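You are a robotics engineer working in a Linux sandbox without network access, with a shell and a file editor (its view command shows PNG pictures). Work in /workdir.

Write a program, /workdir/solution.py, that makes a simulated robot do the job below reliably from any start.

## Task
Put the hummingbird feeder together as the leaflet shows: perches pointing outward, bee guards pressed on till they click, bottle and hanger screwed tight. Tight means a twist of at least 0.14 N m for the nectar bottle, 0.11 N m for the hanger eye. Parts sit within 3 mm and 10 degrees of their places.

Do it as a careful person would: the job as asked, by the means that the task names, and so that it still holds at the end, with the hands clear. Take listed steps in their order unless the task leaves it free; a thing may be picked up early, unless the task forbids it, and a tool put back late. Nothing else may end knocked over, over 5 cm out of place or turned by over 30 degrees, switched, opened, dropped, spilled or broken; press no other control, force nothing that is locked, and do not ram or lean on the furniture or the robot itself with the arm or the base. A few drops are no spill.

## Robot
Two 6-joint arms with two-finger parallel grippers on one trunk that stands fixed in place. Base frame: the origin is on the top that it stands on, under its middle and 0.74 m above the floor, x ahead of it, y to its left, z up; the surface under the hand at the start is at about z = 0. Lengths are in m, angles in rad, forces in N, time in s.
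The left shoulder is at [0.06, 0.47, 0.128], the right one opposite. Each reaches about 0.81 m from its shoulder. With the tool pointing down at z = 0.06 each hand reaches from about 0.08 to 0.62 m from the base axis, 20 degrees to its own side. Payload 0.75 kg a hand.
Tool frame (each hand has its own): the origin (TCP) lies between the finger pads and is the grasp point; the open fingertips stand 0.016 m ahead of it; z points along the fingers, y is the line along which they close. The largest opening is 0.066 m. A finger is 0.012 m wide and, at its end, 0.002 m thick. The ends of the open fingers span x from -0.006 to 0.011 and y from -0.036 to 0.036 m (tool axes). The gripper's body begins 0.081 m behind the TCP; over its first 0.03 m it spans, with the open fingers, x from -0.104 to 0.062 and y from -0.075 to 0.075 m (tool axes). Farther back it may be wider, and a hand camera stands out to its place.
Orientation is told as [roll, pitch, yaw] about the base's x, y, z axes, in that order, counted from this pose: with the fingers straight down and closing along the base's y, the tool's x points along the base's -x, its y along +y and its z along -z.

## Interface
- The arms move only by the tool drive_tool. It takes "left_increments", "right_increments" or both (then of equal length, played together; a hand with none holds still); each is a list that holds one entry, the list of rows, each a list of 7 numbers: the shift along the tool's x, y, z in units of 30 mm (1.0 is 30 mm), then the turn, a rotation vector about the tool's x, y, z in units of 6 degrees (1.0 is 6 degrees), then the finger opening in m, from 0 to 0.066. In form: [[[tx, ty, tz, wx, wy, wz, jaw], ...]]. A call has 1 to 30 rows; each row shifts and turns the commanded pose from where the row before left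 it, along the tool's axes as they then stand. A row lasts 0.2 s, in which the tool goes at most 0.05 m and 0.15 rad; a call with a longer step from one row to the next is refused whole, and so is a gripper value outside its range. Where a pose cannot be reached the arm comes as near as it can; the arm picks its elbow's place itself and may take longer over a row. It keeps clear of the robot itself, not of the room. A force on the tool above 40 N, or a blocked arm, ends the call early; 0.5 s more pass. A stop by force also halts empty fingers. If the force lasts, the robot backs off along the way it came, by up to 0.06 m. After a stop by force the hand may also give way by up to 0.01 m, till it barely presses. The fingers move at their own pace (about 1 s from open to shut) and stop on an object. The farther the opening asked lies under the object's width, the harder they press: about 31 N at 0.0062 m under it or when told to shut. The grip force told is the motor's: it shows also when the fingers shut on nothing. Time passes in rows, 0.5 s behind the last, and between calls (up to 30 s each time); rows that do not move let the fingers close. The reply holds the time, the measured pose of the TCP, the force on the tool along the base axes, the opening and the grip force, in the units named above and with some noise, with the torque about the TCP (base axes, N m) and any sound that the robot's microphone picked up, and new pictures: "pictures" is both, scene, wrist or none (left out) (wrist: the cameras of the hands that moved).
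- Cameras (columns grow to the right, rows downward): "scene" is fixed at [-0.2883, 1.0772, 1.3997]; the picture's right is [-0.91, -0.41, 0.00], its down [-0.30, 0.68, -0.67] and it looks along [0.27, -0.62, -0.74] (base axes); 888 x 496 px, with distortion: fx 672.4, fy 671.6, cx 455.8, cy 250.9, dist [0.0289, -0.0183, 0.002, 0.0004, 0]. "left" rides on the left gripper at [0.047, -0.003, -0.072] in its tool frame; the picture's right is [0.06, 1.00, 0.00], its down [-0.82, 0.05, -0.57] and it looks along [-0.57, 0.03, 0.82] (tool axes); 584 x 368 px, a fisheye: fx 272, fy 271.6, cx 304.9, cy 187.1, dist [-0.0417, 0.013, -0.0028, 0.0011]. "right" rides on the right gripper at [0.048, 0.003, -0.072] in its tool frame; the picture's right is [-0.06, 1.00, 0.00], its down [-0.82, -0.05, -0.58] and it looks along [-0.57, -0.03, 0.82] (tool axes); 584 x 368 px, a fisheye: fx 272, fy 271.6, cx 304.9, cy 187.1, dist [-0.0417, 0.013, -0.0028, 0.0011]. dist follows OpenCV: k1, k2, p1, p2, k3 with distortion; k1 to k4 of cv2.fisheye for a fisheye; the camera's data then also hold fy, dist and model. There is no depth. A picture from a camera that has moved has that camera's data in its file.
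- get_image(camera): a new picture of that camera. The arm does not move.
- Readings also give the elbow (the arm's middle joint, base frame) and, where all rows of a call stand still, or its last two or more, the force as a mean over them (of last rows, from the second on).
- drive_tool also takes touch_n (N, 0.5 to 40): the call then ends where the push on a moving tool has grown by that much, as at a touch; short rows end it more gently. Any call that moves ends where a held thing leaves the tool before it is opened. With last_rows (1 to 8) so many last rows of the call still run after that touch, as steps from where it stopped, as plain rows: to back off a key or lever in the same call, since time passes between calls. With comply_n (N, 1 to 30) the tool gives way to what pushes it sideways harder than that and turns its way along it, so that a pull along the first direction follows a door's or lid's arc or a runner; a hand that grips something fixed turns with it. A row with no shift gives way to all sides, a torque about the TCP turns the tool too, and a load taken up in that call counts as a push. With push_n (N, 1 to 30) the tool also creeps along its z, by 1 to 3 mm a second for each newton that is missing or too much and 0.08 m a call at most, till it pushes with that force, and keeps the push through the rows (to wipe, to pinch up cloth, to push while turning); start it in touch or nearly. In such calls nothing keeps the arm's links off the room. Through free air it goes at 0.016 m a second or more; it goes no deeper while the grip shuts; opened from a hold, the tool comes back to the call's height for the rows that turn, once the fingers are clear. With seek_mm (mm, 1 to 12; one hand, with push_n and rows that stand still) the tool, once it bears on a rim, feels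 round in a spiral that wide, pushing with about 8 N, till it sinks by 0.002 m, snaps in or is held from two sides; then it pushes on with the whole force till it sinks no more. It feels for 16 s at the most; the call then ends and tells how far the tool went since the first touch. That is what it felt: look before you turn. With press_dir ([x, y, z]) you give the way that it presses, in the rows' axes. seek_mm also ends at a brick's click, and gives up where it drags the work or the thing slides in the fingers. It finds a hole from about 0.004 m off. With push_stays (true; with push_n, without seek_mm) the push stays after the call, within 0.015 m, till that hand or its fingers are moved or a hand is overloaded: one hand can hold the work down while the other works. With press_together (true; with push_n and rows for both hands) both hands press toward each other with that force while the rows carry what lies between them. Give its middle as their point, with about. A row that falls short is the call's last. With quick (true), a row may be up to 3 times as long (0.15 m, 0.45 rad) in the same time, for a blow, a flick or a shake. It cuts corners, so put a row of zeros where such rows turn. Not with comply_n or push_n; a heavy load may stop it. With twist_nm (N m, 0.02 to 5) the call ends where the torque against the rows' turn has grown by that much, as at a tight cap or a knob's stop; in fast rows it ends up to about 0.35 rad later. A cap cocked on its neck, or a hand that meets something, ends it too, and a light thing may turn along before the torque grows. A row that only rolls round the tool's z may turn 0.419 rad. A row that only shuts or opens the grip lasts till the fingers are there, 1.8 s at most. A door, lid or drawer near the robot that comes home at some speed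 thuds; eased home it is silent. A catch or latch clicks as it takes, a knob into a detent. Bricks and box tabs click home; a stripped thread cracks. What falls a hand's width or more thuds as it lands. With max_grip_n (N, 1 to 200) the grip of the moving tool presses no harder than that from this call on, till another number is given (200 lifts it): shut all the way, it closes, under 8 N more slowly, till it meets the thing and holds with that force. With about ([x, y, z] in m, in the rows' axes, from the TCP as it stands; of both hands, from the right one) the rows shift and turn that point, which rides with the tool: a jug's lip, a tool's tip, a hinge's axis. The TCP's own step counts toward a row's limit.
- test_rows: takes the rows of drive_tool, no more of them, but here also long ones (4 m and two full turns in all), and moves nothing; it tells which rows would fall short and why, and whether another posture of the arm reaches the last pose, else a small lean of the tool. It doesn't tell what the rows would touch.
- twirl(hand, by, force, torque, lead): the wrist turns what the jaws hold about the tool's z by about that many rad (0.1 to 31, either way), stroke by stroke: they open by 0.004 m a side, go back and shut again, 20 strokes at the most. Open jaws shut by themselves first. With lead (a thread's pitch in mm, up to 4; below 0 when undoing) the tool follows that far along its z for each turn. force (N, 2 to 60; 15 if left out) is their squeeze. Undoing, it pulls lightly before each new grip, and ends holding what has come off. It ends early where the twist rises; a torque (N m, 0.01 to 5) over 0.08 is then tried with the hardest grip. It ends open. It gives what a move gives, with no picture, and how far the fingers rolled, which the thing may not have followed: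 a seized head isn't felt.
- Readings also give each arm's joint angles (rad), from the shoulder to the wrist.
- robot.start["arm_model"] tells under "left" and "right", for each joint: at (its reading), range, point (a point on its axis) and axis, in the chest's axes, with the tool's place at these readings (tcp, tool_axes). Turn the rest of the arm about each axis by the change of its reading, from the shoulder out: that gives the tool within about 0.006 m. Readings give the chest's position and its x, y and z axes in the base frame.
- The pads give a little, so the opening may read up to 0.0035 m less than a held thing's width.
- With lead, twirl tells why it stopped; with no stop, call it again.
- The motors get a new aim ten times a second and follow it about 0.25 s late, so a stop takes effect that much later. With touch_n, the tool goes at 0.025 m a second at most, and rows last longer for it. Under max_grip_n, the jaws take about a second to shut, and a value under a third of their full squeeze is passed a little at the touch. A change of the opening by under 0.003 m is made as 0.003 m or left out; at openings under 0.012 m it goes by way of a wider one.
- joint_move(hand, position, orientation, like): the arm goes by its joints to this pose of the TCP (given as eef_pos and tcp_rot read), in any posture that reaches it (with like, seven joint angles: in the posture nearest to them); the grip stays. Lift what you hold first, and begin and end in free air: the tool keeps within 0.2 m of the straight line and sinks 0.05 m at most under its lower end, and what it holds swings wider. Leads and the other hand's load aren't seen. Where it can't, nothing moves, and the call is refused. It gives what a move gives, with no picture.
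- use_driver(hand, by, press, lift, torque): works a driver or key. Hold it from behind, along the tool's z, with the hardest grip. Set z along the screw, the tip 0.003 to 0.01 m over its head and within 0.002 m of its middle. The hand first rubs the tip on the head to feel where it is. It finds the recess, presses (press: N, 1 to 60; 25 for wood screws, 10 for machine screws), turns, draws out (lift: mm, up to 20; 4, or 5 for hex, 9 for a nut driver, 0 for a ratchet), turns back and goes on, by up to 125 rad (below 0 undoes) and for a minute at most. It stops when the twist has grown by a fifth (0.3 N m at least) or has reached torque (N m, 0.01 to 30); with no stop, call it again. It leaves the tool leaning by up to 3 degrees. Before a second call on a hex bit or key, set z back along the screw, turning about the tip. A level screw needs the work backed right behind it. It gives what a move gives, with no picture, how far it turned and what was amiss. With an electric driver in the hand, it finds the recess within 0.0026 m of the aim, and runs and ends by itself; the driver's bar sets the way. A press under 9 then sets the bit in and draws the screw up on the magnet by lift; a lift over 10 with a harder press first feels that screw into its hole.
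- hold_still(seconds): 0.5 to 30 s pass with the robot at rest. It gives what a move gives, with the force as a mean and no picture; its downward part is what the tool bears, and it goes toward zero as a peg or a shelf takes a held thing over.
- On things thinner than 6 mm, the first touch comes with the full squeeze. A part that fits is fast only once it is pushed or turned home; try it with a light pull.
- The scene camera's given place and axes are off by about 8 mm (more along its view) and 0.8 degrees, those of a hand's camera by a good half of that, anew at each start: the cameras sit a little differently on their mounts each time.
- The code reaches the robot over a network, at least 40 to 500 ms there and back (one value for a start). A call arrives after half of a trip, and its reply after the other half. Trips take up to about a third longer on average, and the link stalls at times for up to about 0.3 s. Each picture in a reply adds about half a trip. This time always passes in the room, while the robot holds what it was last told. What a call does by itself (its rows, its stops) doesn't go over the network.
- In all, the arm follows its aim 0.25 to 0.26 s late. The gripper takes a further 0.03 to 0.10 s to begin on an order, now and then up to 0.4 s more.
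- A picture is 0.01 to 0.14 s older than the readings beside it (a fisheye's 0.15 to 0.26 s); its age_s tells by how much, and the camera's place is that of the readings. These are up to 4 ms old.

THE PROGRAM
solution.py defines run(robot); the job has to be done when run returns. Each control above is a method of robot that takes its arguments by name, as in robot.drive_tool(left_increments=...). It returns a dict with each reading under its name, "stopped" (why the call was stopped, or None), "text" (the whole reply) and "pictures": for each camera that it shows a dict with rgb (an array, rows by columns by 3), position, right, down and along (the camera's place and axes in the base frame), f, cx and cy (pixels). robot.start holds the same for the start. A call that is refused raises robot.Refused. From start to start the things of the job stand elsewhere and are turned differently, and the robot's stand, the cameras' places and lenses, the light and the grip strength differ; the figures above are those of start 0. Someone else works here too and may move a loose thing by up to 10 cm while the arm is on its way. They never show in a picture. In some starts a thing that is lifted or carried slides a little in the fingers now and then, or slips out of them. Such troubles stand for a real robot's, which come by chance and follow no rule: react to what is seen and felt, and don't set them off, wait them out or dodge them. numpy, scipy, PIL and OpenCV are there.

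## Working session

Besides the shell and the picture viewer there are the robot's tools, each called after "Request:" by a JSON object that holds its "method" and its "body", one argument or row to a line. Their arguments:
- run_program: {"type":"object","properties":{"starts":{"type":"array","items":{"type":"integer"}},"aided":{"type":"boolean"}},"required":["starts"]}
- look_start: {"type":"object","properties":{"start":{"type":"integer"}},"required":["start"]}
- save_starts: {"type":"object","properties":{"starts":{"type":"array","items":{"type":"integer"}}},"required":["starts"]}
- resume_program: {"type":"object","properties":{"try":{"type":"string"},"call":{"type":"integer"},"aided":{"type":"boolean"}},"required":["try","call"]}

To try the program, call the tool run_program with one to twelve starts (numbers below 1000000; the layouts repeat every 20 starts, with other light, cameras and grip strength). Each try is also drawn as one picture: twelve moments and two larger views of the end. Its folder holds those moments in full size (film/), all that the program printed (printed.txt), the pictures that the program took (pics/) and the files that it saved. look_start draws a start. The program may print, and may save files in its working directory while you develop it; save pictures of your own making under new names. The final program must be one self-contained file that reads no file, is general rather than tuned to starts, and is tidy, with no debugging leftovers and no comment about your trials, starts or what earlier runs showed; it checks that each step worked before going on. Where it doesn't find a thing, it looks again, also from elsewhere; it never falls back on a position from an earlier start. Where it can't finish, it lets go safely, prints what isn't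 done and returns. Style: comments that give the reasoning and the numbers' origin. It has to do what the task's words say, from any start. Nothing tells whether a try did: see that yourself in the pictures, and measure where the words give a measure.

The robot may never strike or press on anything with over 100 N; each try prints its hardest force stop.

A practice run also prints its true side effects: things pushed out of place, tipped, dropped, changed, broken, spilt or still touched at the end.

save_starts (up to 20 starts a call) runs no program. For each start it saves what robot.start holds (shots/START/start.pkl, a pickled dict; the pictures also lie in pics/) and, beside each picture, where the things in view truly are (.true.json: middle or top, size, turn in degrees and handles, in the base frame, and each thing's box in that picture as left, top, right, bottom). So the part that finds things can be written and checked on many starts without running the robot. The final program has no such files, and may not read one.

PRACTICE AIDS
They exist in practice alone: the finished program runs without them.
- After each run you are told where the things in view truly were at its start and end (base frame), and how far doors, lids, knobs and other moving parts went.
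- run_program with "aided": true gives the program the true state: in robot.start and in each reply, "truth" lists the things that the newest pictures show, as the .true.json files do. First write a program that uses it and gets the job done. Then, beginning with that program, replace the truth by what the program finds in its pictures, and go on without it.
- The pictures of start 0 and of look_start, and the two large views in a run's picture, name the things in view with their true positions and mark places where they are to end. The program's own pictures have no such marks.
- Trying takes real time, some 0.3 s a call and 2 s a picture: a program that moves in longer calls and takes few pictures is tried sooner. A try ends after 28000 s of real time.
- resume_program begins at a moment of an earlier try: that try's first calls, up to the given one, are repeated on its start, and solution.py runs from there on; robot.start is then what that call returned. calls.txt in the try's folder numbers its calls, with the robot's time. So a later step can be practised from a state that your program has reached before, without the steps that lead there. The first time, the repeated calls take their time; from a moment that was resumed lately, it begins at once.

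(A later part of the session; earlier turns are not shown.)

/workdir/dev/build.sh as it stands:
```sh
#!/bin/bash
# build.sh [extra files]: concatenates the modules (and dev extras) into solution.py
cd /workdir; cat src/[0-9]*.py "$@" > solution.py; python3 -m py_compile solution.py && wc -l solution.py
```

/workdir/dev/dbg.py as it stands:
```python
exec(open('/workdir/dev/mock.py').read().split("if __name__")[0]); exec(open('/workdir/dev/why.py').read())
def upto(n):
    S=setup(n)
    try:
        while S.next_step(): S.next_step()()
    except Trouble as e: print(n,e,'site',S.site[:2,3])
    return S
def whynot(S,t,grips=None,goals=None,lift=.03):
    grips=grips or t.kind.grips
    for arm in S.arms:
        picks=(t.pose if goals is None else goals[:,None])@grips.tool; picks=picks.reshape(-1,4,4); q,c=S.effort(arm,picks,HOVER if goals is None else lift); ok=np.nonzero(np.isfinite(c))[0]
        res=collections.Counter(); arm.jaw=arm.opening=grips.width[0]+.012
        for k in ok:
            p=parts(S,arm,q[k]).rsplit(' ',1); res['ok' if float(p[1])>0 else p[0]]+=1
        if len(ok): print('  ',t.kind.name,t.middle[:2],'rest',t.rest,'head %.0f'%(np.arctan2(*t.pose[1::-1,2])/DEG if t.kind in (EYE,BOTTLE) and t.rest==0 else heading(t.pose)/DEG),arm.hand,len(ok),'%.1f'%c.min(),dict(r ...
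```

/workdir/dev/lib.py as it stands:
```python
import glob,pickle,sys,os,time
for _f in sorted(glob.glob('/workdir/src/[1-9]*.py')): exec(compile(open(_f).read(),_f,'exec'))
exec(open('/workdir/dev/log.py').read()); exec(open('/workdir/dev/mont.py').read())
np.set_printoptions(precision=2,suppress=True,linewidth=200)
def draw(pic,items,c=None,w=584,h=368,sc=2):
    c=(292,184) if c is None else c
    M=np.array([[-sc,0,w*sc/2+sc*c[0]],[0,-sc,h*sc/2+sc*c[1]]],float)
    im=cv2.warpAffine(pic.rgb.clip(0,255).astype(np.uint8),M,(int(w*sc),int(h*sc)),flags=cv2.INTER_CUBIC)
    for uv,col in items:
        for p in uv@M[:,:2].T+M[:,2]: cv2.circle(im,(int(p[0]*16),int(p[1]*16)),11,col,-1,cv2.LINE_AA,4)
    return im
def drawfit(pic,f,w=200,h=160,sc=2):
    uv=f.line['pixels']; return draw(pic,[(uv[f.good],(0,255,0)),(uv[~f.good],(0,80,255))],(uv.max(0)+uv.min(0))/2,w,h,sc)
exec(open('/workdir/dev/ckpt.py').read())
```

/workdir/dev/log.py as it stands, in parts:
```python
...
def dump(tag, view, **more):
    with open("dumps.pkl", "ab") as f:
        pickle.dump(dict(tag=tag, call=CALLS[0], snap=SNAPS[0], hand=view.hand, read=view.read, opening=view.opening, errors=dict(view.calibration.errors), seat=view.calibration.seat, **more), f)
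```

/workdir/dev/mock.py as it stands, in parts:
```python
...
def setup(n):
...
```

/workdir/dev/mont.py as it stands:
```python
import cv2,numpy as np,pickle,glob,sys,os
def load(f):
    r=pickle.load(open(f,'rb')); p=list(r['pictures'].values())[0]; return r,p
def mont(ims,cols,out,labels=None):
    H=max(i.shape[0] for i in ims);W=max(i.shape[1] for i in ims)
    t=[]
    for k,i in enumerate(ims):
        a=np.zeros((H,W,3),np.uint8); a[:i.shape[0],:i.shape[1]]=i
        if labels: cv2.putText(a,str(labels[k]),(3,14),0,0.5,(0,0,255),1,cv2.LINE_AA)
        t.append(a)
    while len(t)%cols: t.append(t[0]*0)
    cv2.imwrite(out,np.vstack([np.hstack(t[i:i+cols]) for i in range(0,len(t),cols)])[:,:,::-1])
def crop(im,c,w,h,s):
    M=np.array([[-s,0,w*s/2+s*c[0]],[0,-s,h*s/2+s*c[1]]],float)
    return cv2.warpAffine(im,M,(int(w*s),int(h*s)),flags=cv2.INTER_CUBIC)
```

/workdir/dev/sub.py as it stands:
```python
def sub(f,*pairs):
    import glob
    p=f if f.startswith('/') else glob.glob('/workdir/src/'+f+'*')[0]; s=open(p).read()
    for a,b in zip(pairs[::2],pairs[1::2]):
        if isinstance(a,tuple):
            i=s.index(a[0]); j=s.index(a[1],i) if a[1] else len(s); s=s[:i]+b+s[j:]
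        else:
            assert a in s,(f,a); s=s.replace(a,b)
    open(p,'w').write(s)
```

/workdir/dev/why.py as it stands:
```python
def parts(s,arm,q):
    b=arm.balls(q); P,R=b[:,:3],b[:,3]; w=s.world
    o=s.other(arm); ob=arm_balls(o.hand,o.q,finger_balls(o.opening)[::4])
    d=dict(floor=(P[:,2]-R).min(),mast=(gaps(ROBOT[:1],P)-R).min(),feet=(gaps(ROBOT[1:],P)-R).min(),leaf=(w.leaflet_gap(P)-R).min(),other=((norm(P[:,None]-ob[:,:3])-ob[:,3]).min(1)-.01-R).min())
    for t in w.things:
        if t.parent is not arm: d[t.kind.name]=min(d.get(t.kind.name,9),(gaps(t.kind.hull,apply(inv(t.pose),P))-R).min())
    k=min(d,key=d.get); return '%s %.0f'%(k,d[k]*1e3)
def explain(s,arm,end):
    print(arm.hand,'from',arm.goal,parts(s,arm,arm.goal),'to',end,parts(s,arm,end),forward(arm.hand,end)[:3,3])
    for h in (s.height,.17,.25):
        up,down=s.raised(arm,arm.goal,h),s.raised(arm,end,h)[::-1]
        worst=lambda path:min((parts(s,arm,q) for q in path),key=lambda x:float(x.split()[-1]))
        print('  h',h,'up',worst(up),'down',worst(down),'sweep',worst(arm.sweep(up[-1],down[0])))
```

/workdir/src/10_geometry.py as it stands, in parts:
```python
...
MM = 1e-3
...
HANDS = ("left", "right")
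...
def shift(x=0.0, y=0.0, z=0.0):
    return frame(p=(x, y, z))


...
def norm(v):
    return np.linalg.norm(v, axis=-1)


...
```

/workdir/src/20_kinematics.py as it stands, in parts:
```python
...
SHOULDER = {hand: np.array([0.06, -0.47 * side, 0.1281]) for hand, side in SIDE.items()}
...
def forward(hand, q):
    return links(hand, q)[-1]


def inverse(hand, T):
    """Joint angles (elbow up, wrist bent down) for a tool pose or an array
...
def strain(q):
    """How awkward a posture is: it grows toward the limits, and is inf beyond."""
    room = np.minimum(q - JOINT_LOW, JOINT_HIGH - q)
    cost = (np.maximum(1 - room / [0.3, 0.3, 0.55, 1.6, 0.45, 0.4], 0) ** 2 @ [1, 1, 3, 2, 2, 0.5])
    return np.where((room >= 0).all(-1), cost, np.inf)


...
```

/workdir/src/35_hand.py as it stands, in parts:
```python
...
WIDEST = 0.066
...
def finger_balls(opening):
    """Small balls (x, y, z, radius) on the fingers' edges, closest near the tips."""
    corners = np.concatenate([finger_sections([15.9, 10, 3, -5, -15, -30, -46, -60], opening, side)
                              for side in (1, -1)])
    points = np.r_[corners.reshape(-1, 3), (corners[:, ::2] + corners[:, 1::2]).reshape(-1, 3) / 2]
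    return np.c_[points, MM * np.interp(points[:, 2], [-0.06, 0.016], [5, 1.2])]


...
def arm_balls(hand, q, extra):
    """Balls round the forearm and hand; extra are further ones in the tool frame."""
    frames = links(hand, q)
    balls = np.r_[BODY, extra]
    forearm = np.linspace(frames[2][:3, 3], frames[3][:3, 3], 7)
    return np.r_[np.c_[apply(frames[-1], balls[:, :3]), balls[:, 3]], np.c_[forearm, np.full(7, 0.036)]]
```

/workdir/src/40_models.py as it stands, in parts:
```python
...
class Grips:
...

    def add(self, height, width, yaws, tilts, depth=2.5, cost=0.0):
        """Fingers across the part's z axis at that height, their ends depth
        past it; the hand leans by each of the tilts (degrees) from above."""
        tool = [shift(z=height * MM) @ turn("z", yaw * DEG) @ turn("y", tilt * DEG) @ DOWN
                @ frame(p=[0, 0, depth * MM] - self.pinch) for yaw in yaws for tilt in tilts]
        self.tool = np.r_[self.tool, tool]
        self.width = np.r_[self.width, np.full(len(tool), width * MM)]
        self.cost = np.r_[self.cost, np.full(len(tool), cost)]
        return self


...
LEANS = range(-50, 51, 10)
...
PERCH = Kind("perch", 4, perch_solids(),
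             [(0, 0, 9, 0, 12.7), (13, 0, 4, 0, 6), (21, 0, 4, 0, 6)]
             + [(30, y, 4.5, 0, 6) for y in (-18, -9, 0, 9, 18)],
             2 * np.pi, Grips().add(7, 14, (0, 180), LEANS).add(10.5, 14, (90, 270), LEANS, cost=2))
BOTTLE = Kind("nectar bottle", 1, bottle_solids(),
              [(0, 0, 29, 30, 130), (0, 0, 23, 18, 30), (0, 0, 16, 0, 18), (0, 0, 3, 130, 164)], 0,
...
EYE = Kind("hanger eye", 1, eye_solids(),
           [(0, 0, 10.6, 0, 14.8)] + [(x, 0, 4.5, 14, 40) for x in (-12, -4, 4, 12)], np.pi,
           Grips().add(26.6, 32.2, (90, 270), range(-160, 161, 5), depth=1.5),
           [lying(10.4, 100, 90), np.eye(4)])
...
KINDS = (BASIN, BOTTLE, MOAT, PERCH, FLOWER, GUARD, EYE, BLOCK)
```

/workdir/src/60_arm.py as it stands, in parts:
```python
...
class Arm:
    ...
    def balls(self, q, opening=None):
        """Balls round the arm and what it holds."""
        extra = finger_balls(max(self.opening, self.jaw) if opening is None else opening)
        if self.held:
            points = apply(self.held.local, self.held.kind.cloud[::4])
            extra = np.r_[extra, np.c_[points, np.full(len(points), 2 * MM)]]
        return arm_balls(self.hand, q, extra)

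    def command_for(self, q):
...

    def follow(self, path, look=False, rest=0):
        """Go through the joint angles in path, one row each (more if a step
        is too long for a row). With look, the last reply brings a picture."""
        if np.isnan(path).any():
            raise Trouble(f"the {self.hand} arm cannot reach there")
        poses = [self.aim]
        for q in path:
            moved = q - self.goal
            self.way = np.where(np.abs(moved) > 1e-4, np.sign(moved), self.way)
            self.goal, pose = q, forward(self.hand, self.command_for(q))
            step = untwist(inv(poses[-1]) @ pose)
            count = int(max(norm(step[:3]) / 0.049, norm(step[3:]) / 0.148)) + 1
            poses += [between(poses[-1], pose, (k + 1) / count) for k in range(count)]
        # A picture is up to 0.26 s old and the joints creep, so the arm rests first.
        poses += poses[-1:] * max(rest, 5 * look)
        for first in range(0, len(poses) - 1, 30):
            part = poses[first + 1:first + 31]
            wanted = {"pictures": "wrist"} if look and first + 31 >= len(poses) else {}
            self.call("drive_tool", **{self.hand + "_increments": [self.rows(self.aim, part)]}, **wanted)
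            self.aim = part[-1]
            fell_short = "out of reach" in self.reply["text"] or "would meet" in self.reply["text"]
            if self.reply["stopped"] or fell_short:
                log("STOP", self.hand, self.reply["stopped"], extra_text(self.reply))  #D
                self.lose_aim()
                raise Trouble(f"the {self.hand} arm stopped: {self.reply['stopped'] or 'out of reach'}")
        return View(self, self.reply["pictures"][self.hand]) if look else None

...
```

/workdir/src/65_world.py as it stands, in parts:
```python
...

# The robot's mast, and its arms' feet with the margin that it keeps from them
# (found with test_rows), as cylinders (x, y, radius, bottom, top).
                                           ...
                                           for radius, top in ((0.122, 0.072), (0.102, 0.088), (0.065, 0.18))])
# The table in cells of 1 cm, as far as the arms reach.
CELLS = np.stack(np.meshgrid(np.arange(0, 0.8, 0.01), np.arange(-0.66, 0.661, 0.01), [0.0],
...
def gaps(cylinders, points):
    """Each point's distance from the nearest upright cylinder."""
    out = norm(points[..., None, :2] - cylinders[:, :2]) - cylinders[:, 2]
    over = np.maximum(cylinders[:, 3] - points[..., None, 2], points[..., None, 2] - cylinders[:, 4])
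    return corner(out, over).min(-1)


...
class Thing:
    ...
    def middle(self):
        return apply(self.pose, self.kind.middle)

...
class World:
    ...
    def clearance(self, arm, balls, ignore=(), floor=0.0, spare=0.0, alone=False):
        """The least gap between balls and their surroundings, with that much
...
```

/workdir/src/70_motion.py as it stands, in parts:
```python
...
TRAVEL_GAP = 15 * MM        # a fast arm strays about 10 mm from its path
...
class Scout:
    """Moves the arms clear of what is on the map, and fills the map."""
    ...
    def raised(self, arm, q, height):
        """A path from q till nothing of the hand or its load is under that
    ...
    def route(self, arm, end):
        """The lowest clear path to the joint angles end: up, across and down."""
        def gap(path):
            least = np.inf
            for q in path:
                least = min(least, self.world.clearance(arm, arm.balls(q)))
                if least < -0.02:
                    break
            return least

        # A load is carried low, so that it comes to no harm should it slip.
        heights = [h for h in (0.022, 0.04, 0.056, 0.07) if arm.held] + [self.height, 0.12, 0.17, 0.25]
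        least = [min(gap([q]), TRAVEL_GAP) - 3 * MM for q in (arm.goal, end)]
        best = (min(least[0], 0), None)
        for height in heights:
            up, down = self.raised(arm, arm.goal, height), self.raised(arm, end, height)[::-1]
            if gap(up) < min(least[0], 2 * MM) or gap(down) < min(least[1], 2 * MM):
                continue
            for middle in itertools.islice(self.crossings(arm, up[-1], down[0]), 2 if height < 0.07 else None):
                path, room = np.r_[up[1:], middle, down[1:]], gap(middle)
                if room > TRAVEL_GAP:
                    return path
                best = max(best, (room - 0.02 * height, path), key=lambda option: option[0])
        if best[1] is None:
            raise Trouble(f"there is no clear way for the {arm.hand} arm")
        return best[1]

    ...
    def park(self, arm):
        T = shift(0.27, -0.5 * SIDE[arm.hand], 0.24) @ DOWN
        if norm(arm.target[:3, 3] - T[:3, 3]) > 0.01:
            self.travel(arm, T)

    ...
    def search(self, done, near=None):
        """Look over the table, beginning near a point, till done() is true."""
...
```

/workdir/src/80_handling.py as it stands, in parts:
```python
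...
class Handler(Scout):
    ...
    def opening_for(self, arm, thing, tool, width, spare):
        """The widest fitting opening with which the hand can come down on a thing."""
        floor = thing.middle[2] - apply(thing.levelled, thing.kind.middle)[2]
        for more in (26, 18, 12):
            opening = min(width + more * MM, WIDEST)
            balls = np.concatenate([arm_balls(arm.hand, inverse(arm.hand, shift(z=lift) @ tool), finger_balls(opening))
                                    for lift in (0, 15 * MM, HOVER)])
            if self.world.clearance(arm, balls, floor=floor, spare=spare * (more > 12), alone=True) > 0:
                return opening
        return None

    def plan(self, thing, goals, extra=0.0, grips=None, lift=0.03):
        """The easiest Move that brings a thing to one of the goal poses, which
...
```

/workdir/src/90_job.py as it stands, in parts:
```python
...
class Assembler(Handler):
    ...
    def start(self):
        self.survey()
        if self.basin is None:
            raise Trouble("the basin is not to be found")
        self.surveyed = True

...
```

```bash
cd /workdir && python3 - <<'E'
exec(open('/workdir/dev/sub.py').read())
sub('65',('# The robot\'s mast, and','# The table in cells'),'''# The robot's mast and its arms' feet as cylinders (x, y, radius, bottom, top).
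ROBOT = np.array([(0, 0, 0.055, -1, 2)] + [(*SHOULDER[hand][:2], radius, -1, top) for hand in HANDS
                                           for radius, top in ((0.102, 0.012), (0.078, 0.085), (0.065, 0.18))])
''')
sub('60','''    def follow(self, path''','''    def permits(self, path):
        """Whether the robot would go along a path. It keeps up to 40 mm more
        from its own feet than is needed, so near them it is asked."""
        if min((gaps(ROBOT[1:], balls[:, :3]) - balls[:, 3]).min() for balls in map(self.balls, path)) > 0.045:
            return True
        poses = [forward(self.hand, self.command_for(q)) for q in path[::-(len(path) // 30 + 1)][::-1]]
        try:
            return "robot's body" not in self.robot.test_rows(
                **{self.hand + "_increments": [self.rows(self.aim, poses)]})["text"]
        except self.robot.Refused:
            return True

    def follow(self, path''')
E
cat > dev/x1.py <<'E'

def run(robot):
    s = Scout(robot)
    for a in s.arms: s.park(a)
    T = [t for t in robot.start["truth"]]
    import json
    NAMES = {'feeder perch': PERCH, 'hanger eye': EYE}
    arm = s.arms[0]
    out = pickle.load(open("/workdir/runs/023_start33/probe.pkl", "rb"))[:700]
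    def test(arm, q, jaw):
        up = s.raised(arm, q, 0.2)[-1]
        arm.jaw = jaw
        rows = arm.rows(arm.aim, [forward(arm.hand, p) for p in list(np.linspace(arm.goal, up, 5)[1:]) + [q]])
        return robot.test_rows(**{arm.hand + "_increments": [rows]})["text"]
    bad = [o for o in out if not o[3].startswith("every")][:40]
    print("still bad with jaw 5mm:", sum("body" in test(arm, o[1], 0.005) for o in bad), "of", len(bad))
    import re
    for hand, kind, xy, yaw in (("left", PERCH, None, None),):
        pass
    for name, hand, pose in pickle.load(open("/workdir/dev/near.pkl", "rb")):
        kind = {k.name: k for k in KINDS}[name]; arm = s.arms[HANDS.index(hand)]
        res = []
        for g, w in zip(kind.grips.tool, kind.grips.width):
            tool = pose @ g; q = inverse(hand, tool)
            if not np.isfinite(strain(q)) or abs(tool[2, 1]) > 0.17 or -tool[2, 2] < 0.42: continue
            b = arm_balls(hand, q, finger_balls(w + .012)); gap = (gaps(ROBOT, b[:, :3]) - b[:, 3]).min()
            if gap < 0: continue
            r = ""
            for lift in (0, .02, .045, .08):
                t = test(arm, inverse(hand, shift(z=lift) @ tool), w + .012); m = re.search(r"short by ([\d.]+)", t)
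                r += "%d," % (float(m.group(1)) * 1e3) if m else "-,"
            res.append("%d°g%d:%s" % (np.degrees(np.arccos(-tool[2, 2])), gap * 1e3, r))
        print(name, pose[:2, 3], *res)
E
cat > dev/t27.py <<'E'
exec(open('/workdir/dev/dbg.py').read())
L=[]
for n in (0,7,12,13,18):
    S=setup(n)
    for t in TRUE:
        for arm in S.arms:
            if norm(t.middle[:2]-SHOULDER[arm.hand][:2])<.153 and t.kind in (PERCH,EYE): L.append((t.kind.name,arm.hand,t.pose))
pickle.dump(L,open('dev/near.pkl','wb')); print(len(L))
E
python3 dev/t27.py; dev/build.sh dev/log.py dev/ckpt.py dev/x1.py
```

```text
5
2341 solution.py
```

Request:
{"method": "resume_program", "body": {
  "try": "023_start33",
  "call": 2,
  "aided": true
}}

```text
start 33: the program crashed; ended at 2 s after 0 calls; force stops 0; side effects: none; picture: runs/024_start33/film.png
truly, at the start (base frame, m): feeder basin middle [0.42, -0.033, 0.023], turned 66.0 degrees; feeder flower middle [0.433, 0.195, 0.005], turned 120.0 degrees; feeder perch middle [0.208, 0.439, 0.007], turned -68.0 degrees; feeder flower middle [0.065, 0.061, 0.005], turned -22.0 degrees; feeder perch middle [0.393, 0.363, 0.007], turned 82.0 degrees; feeder flower middle [0.137, 0.095, 0.005], turned 75.0 degrees; feeder perch middle [0.44, 0.121, 0.007], turned 0.0 degrees; feeder flower middle [0.091, 0.299, 0.005], turned 54.0 degrees; feeder perch middle [0.309, 0.396, 0.007], turned -135.0 degrees; ant moat middle [0.329, -0.227, 0.012], turned -145.0 degrees; bee guard middle [0.212, -0.046, 0.008], turned 68.0 degrees; bee guard middle [0.266, 0.069, 0.008], turned 0.0 degrees; bee guard middle [0.202, -0.278, 0.008], turned -134.0 degrees; bee guard middle [0.393, -0.23, 0.008], turned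 -143.0 degrees; nectar bottle middle [0.439, -0.415, 0.028], turned -65.0 degrees; hanger eye middle [0.083, -0.139, 0.007], turned 38.0 degrees
truly, at the end (base frame, m): feeder basin middle [0.42, -0.033, 0.023], turned 66.0 degrees; feeder flower middle [0.433, 0.195, 0.005], turned 120.0 degrees; feeder perch middle [0.208, 0.439, 0.007], turned -68.0 degrees; feeder flower middle [0.065, 0.061, 0.005], turned -22.0 degrees; feeder perch middle [0.393, 0.363, 0.007], turned 82.0 degrees; feeder flower middle [0.137, 0.095, 0.005], turned 75.0 degrees; feeder perch middle [0.44, 0.121, 0.007], turned 0.0 degrees; feeder flower middle [0.091, 0.299, 0.005], turned 54.0 degrees; feeder perch middle [0.309, 0.396, 0.007], turned -135.0 degrees; ant moat middle [0.329, -0.227, 0.012], turned -145.0 degrees; bee guard middle [0.212, -0.046, 0.008], turned 68.0 degrees; bee guard middle [0.266, 0.069, 0.008], turned 0.0 degrees; bee guard middle [0.202, -0.278, 0.008], turned -134.0 degrees; bee guard middle [0.393, -0.23, 0.008], turned -143.0 degrees; nectar bottle middle [0.439, -0.415, 0.028], turned -65.0 degrees; hanger eye middle [0.083, -0.139, 0.007], turned 38.0 degrees
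Traceback (most recent call last):
  File "solution.py", line 2311, in run
    s = Scout(robot)
  File "solution.py", line 1255, in __init__
    self.robot, self.calibration = robot, Calibration(robot.start)
                                          ~~~~~~~~~~~^^^^^^^^^^^^^
  File "solution.py", line 661, in __init__
    data = start["pictures"][hand]
           ~~~~~~~~~~~~~~~~~^^^^^^
KeyError: 'left'
```

Request:
{"method": "run_program", "body": {
  "starts": [33],
  "aided": true
}}

```text
start 33: the program ran to its end; ended at 60 s after 352 calls; force stops 0; side effects: none; picture: runs/025_start33/film.png
truly, at the start (base frame, m): feeder basin middle [0.42, -0.033, 0.023], turned 66.0 degrees; feeder flower middle [0.433, 0.195, 0.005], turned 120.0 degrees; feeder perch middle [0.208, 0.439, 0.007], turned -68.0 degrees; feeder flower middle [0.065, 0.061, 0.005], turned -22.0 degrees; feeder perch middle [0.393, 0.363, 0.007], turned 82.0 degrees; feeder flower middle [0.137, 0.095, 0.005], turned 75.0 degrees; feeder perch middle [0.44, 0.121, 0.007], turned 0.0 degrees; feeder flower middle [0.091, 0.299, 0.005], turned 54.0 degrees; feeder perch middle [0.309, 0.396, 0.007], turned -135.0 degrees; ant moat middle [0.329, -0.227, 0.012], turned -145.0 degrees; bee guard middle [0.212, -0.046, 0.008], turned 68.0 degrees; bee guard middle [0.266, 0.069, 0.008], turned 0.0 degrees; bee guard middle [0.202, -0.278, 0.008], turned -134.0 degrees; bee guard middle [0.393, -0.23, 0.008], turned -143.0 degrees; nectar bottle middle [0.439, -0.415, 0.028], turned -65.0 degrees; hanger eye middle [0.083, -0.139, 0.007], turned 38.0 degrees
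truly, at the end (base frame, m): feeder basin middle [0.42, -0.033, 0.023], turned 66.0 degrees; feeder flower middle [0.433, 0.195, 0.005], turned 120.0 degrees; feeder perch middle [0.208, 0.439, 0.007], turned -68.0 degrees; feeder flower middle [0.065, 0.061, 0.005], turned -22.0 degrees; feeder perch middle [0.393, 0.363, 0.007], turned 82.0 degrees; feeder flower middle [0.137, 0.095, 0.005], turned 75.0 degrees; feeder perch middle [0.44, 0.121, 0.007], turned 0.0 degrees; feeder flower middle [0.091, 0.299, 0.005], turned 54.0 degrees; feeder perch middle [0.309, 0.396, 0.007], turned -135.0 degrees; ant moat middle [0.329, -0.227, 0.012], turned -145.0 degrees; bee guard middle [0.212, -0.046, 0.008], turned 68.0 degrees; bee guard middle [0.266, 0.069, 0.008], turned 0.0 degrees; bee guard middle [0.202, -0.278, 0.008], turned -134.0 degrees; bee guard middle [0.393, -0.23, 0.008], turned -143.0 degrees; nectar bottle middle [0.439, -0.415, 0.028], turned -65.0 degrees; hanger eye middle [0.083, -0.139, 0.007], turned 38.0 degrees
still bad with jaw 5mm: 40 of 40
hanger eye [ 0.107 -0.314] 5°g9:47,27,-,-, 10°g15:41,20,-,-, 14°g17:31,13,-,-, 19°g18:22,-,-,-, 25°g19:-,-,-,-, 30°g20:-,-,-,-, 35°g20:-,-,-,-, 39°g21:-,-,-,-, 45°g21:-,-,-,-, 50°g21:-,-,-,-, 55°g21:-,-,-,-, 59°g21:-,-,-,-, 50°g21:-,-,-,-, 45°g21:-,-,-,-, 39°g20:-,-,-,-, 35°g20:-,-,-,-, 30°g19:-,-,-,-, 25°g18:-,-,-,-, 19°g15:36,15,-,-, 14°g12:43,23,-,-, 10°g10:51,29,4,-, 5°g5:54,35,8,-,
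perch [0.179 0.437] 10°g3:85,65,40,5, 19°g4:85,65,41,6, 29°g5:87,67,42,6, 40°g5:87,67,42,7, 50°g6:89,69,44,9, 40°g5:87,67,41,6, 29°g4:85,66,41,6, 40°g6:81,60,36,-, 29°g5:81,60,36,-, 10°g4:80,60,34,-, 19°g5:81,60,36,-, 29°g5:81,62,36,-, 40°g6:81,61,35,-, 50°g6:83,63,38,-,
perch [0.211 0.447] 50°g20:72,53,28,-, 40°g12:67,48,23,-, 29°g6:65,44,20,-, 19°g3:64,43,18,-, 10°g1:62,41,16,-, 19°g3:64,43,18,-, 29°g7:65,44,20,-, 40°g14:67,47,23,-, 50°g24:71,51,27,-, 0°g15:-,-,-,-, 10°g33:-,-,-,-, 19°g42:-,-,-,-, 29°g42:-,-,-,-, 40°g42:-,-,-,-, 50°g42:-,-,-,-,
perch [0.203 0.451] 10°g6:80,61,34,-, 19°g15:78,57,32,-, 29°g23:76,57,31,-, 40°g24:76,56,31,-, 50°g25:75,54,29,-, 50°g25:80,59,33,-, 40°g24:78,59,34,-, 29°g23:78,59,34,-, 19°g12:79,59,34,-, 10°g4:80,60,35,-, 10°g28:18,-,-,-, 19°g29:-,-,-,-, 29°g29:-,-,-,-, 40°g29:-,-,-,-, 50°g29:-,-,-,-, 29°g21:-,-,-,-, 19°g0:-,-,-,-,
perch [0.176 0.433] 10°g8:59,37,6,-, 19°g9:-,-,-,-, 29°g9:-,-,-,-, 40°g9:-,-,-,-, 50°g9:82,64,36,-, 50°g2:81,62,37,-, 40°g2:81,61,35,-, 40°g2:81,61,35,-, 50°g3:81,61,36,-,
```

```bash
cd /workdir && python3 - <<'E'
exec(open('/workdir/dev/sub.py').read())
sub('60',('    def permits(','        poses = [forward(self.hand, self.command_for(q)) for q in path[::'),'''    def permits(self, path):
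        """Whether the robot would go along a path. It keeps up to 30 mm from its
        own feet, reckoning with open fingers, so near them it is asked."""
        balls = np.concatenate([self.balls(q, WIDEST) for q in path])
        if (gaps(ROBOT[1:], balls[:, :3]) - balls[:, 3]).min() > 0.04:
            return True
''')
sub('70','''                path, room = np.r_[up[1:], middle, down[1:]], gap(middle)
                if room > TRAVEL_GAP:
                    return path
                best = max(best, (room - 0.02 * height, path), key=lambda option: option[0])
''','''                path, room = np.r_[up[1:], middle, down[1:]], gap(middle)
                if (room > TRAVEL_GAP or room - 0.02 * height > best[0]) and arm.permits(path):
                    if room > TRAVEL_GAP:
                        return path
                    best = room - 0.02 * height, path
''')
sub('80','''            if self.world.clearance(arm, balls, floor=floor, spare=spare * (more > 12), alone=True) > 0:
                return opening
''','''            if self.world.clearance(arm, balls, floor=floor, spare=spare * (more > 12), alone=True) > 0:
                end = inverse(arm.hand, tool)
                above = [self.raised(arm, q, 0.12)[-1] for q in (arm.goal, end)]
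                return opening if arm.permits(np.r_[np.linspace(*above, 5), [end]]) else None
''')
sub('40','''    def add(self, height, width, yaws, tilts, depth=2.5, cost=0.0):
        """Fingers across the part's z axis at that height, their ends depth
        past it; the hand leans by each of the tilts (degrees) from above."""
        tool = [shift(z=height * MM)''','''    def add(self, height, width, yaws, tilts, depth=2.5, cost=0.0, x=0):
        """Fingers across the part at that height and x, their ends depth past
        it; the hand leans by each of the tilts (degrees) from above."""
        tool = [shift(x * MM, 0, height * MM)''',
'.add(10.5, 14, (90, 270), LEANS, cost=2))','.add(10.5, 14, (90, 270), LEANS, cost=2)\n             .add(4, 41.7, (0, 180), [0], cost=4, x=30).add(5.5, 41.7, (0, 180), (-20, -10, 10, 20), cost=4, x=30))')
E
cat > dev/t23.py <<'E'
exec(open('/workdir/dev/lib.py').read())
from scipy.optimize import differential_evolution
out=pickle.load(open('runs/023_start33/probe.pkl','rb'))[:700]
B=np.array([arm_balls('left',q,finger_balls(WIDEST)[::3])[:-7] for T,q,j,t in out]); bad=np.array([not o[3].startswith('every') for o in out])
P=B[...,:3]-np.r_[SHOULDER['left'][:2],0]; r=B[...,3]
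print('physical gap of bad',np.sort((gaps(ROBOT[1:],B[...,:3])-r).min(1)[bad])[-6:]*1e3)
def cyl(x):
    cx,R,top,rad=x
    d=np.stack([np.hypot(P[...,0]-cx,P[...,1])-R,P[...,2]-top],-1)
    return (norm(np.maximum(d,0))+np.minimum(d.max(-1),0)-rad-r).min(1)
f=cyl; loss=lambda x:np.logaddexp(0,np.where(bad,1,-1)*f(x)/.003).sum()
res=differential_evolution(loss,[(-.05,.05),(0,.15),(0,.2),(0,.05)],maxiter=25,popsize=8,seed=0,polish=False)
g=f(res.x); print(res.x*1e3,res.fun,'bad with gap>0',np.sort(g[bad])[-12:]*1e3,'good with gap<0',np.sort(g[~bad])[:12]*1e3)
E
python3 dev/t23.py
```

```text
physical gap of bad [29.91 31.4  32.65 34.94 35.37 38.86]
[11.42 78.6  52.37 30.81] 56.19848869492938 bad with gap>0 [-0.11 -0.03  1.05  1.35  1.46  2.89  4.04  4.31  5.75  6.81  7.2  10.55] good with gap<0 [-8.78 -7.86 -5.62 -5.01 -2.73 -2.67 -1.91 -1.86 -1.73 -1.29 -0.89  0.25]
```

```bash
cd /workdir && ls && wc -l src/* && cat dev/build.sh
```

```text
__pycache__
dev
pics
runs
shots
snaps
solution.py
src
start0
    84 src/10_geometry.py
    75 src/20_kinematics.py
   277 src/30_vision.py
    54 src/35_hand.py
   152 src/40_models.py
    87 src/50_calibration.py
   115 src/55_view.py
   185 src/60_arm.py
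   213 src/65_world.py
   206 src/70_motion.py
   231 src/80_handling.py
   541 src/90_job.py
  2220 total
#!/bin/bash
# build.sh [extra files]: concatenates the modules (and dev extras) into solution.py
cd /workdir; cat src/[0-9]*.py "$@" > solution.py; python3 -m py_compile solution.py && wc -l solution.py
```

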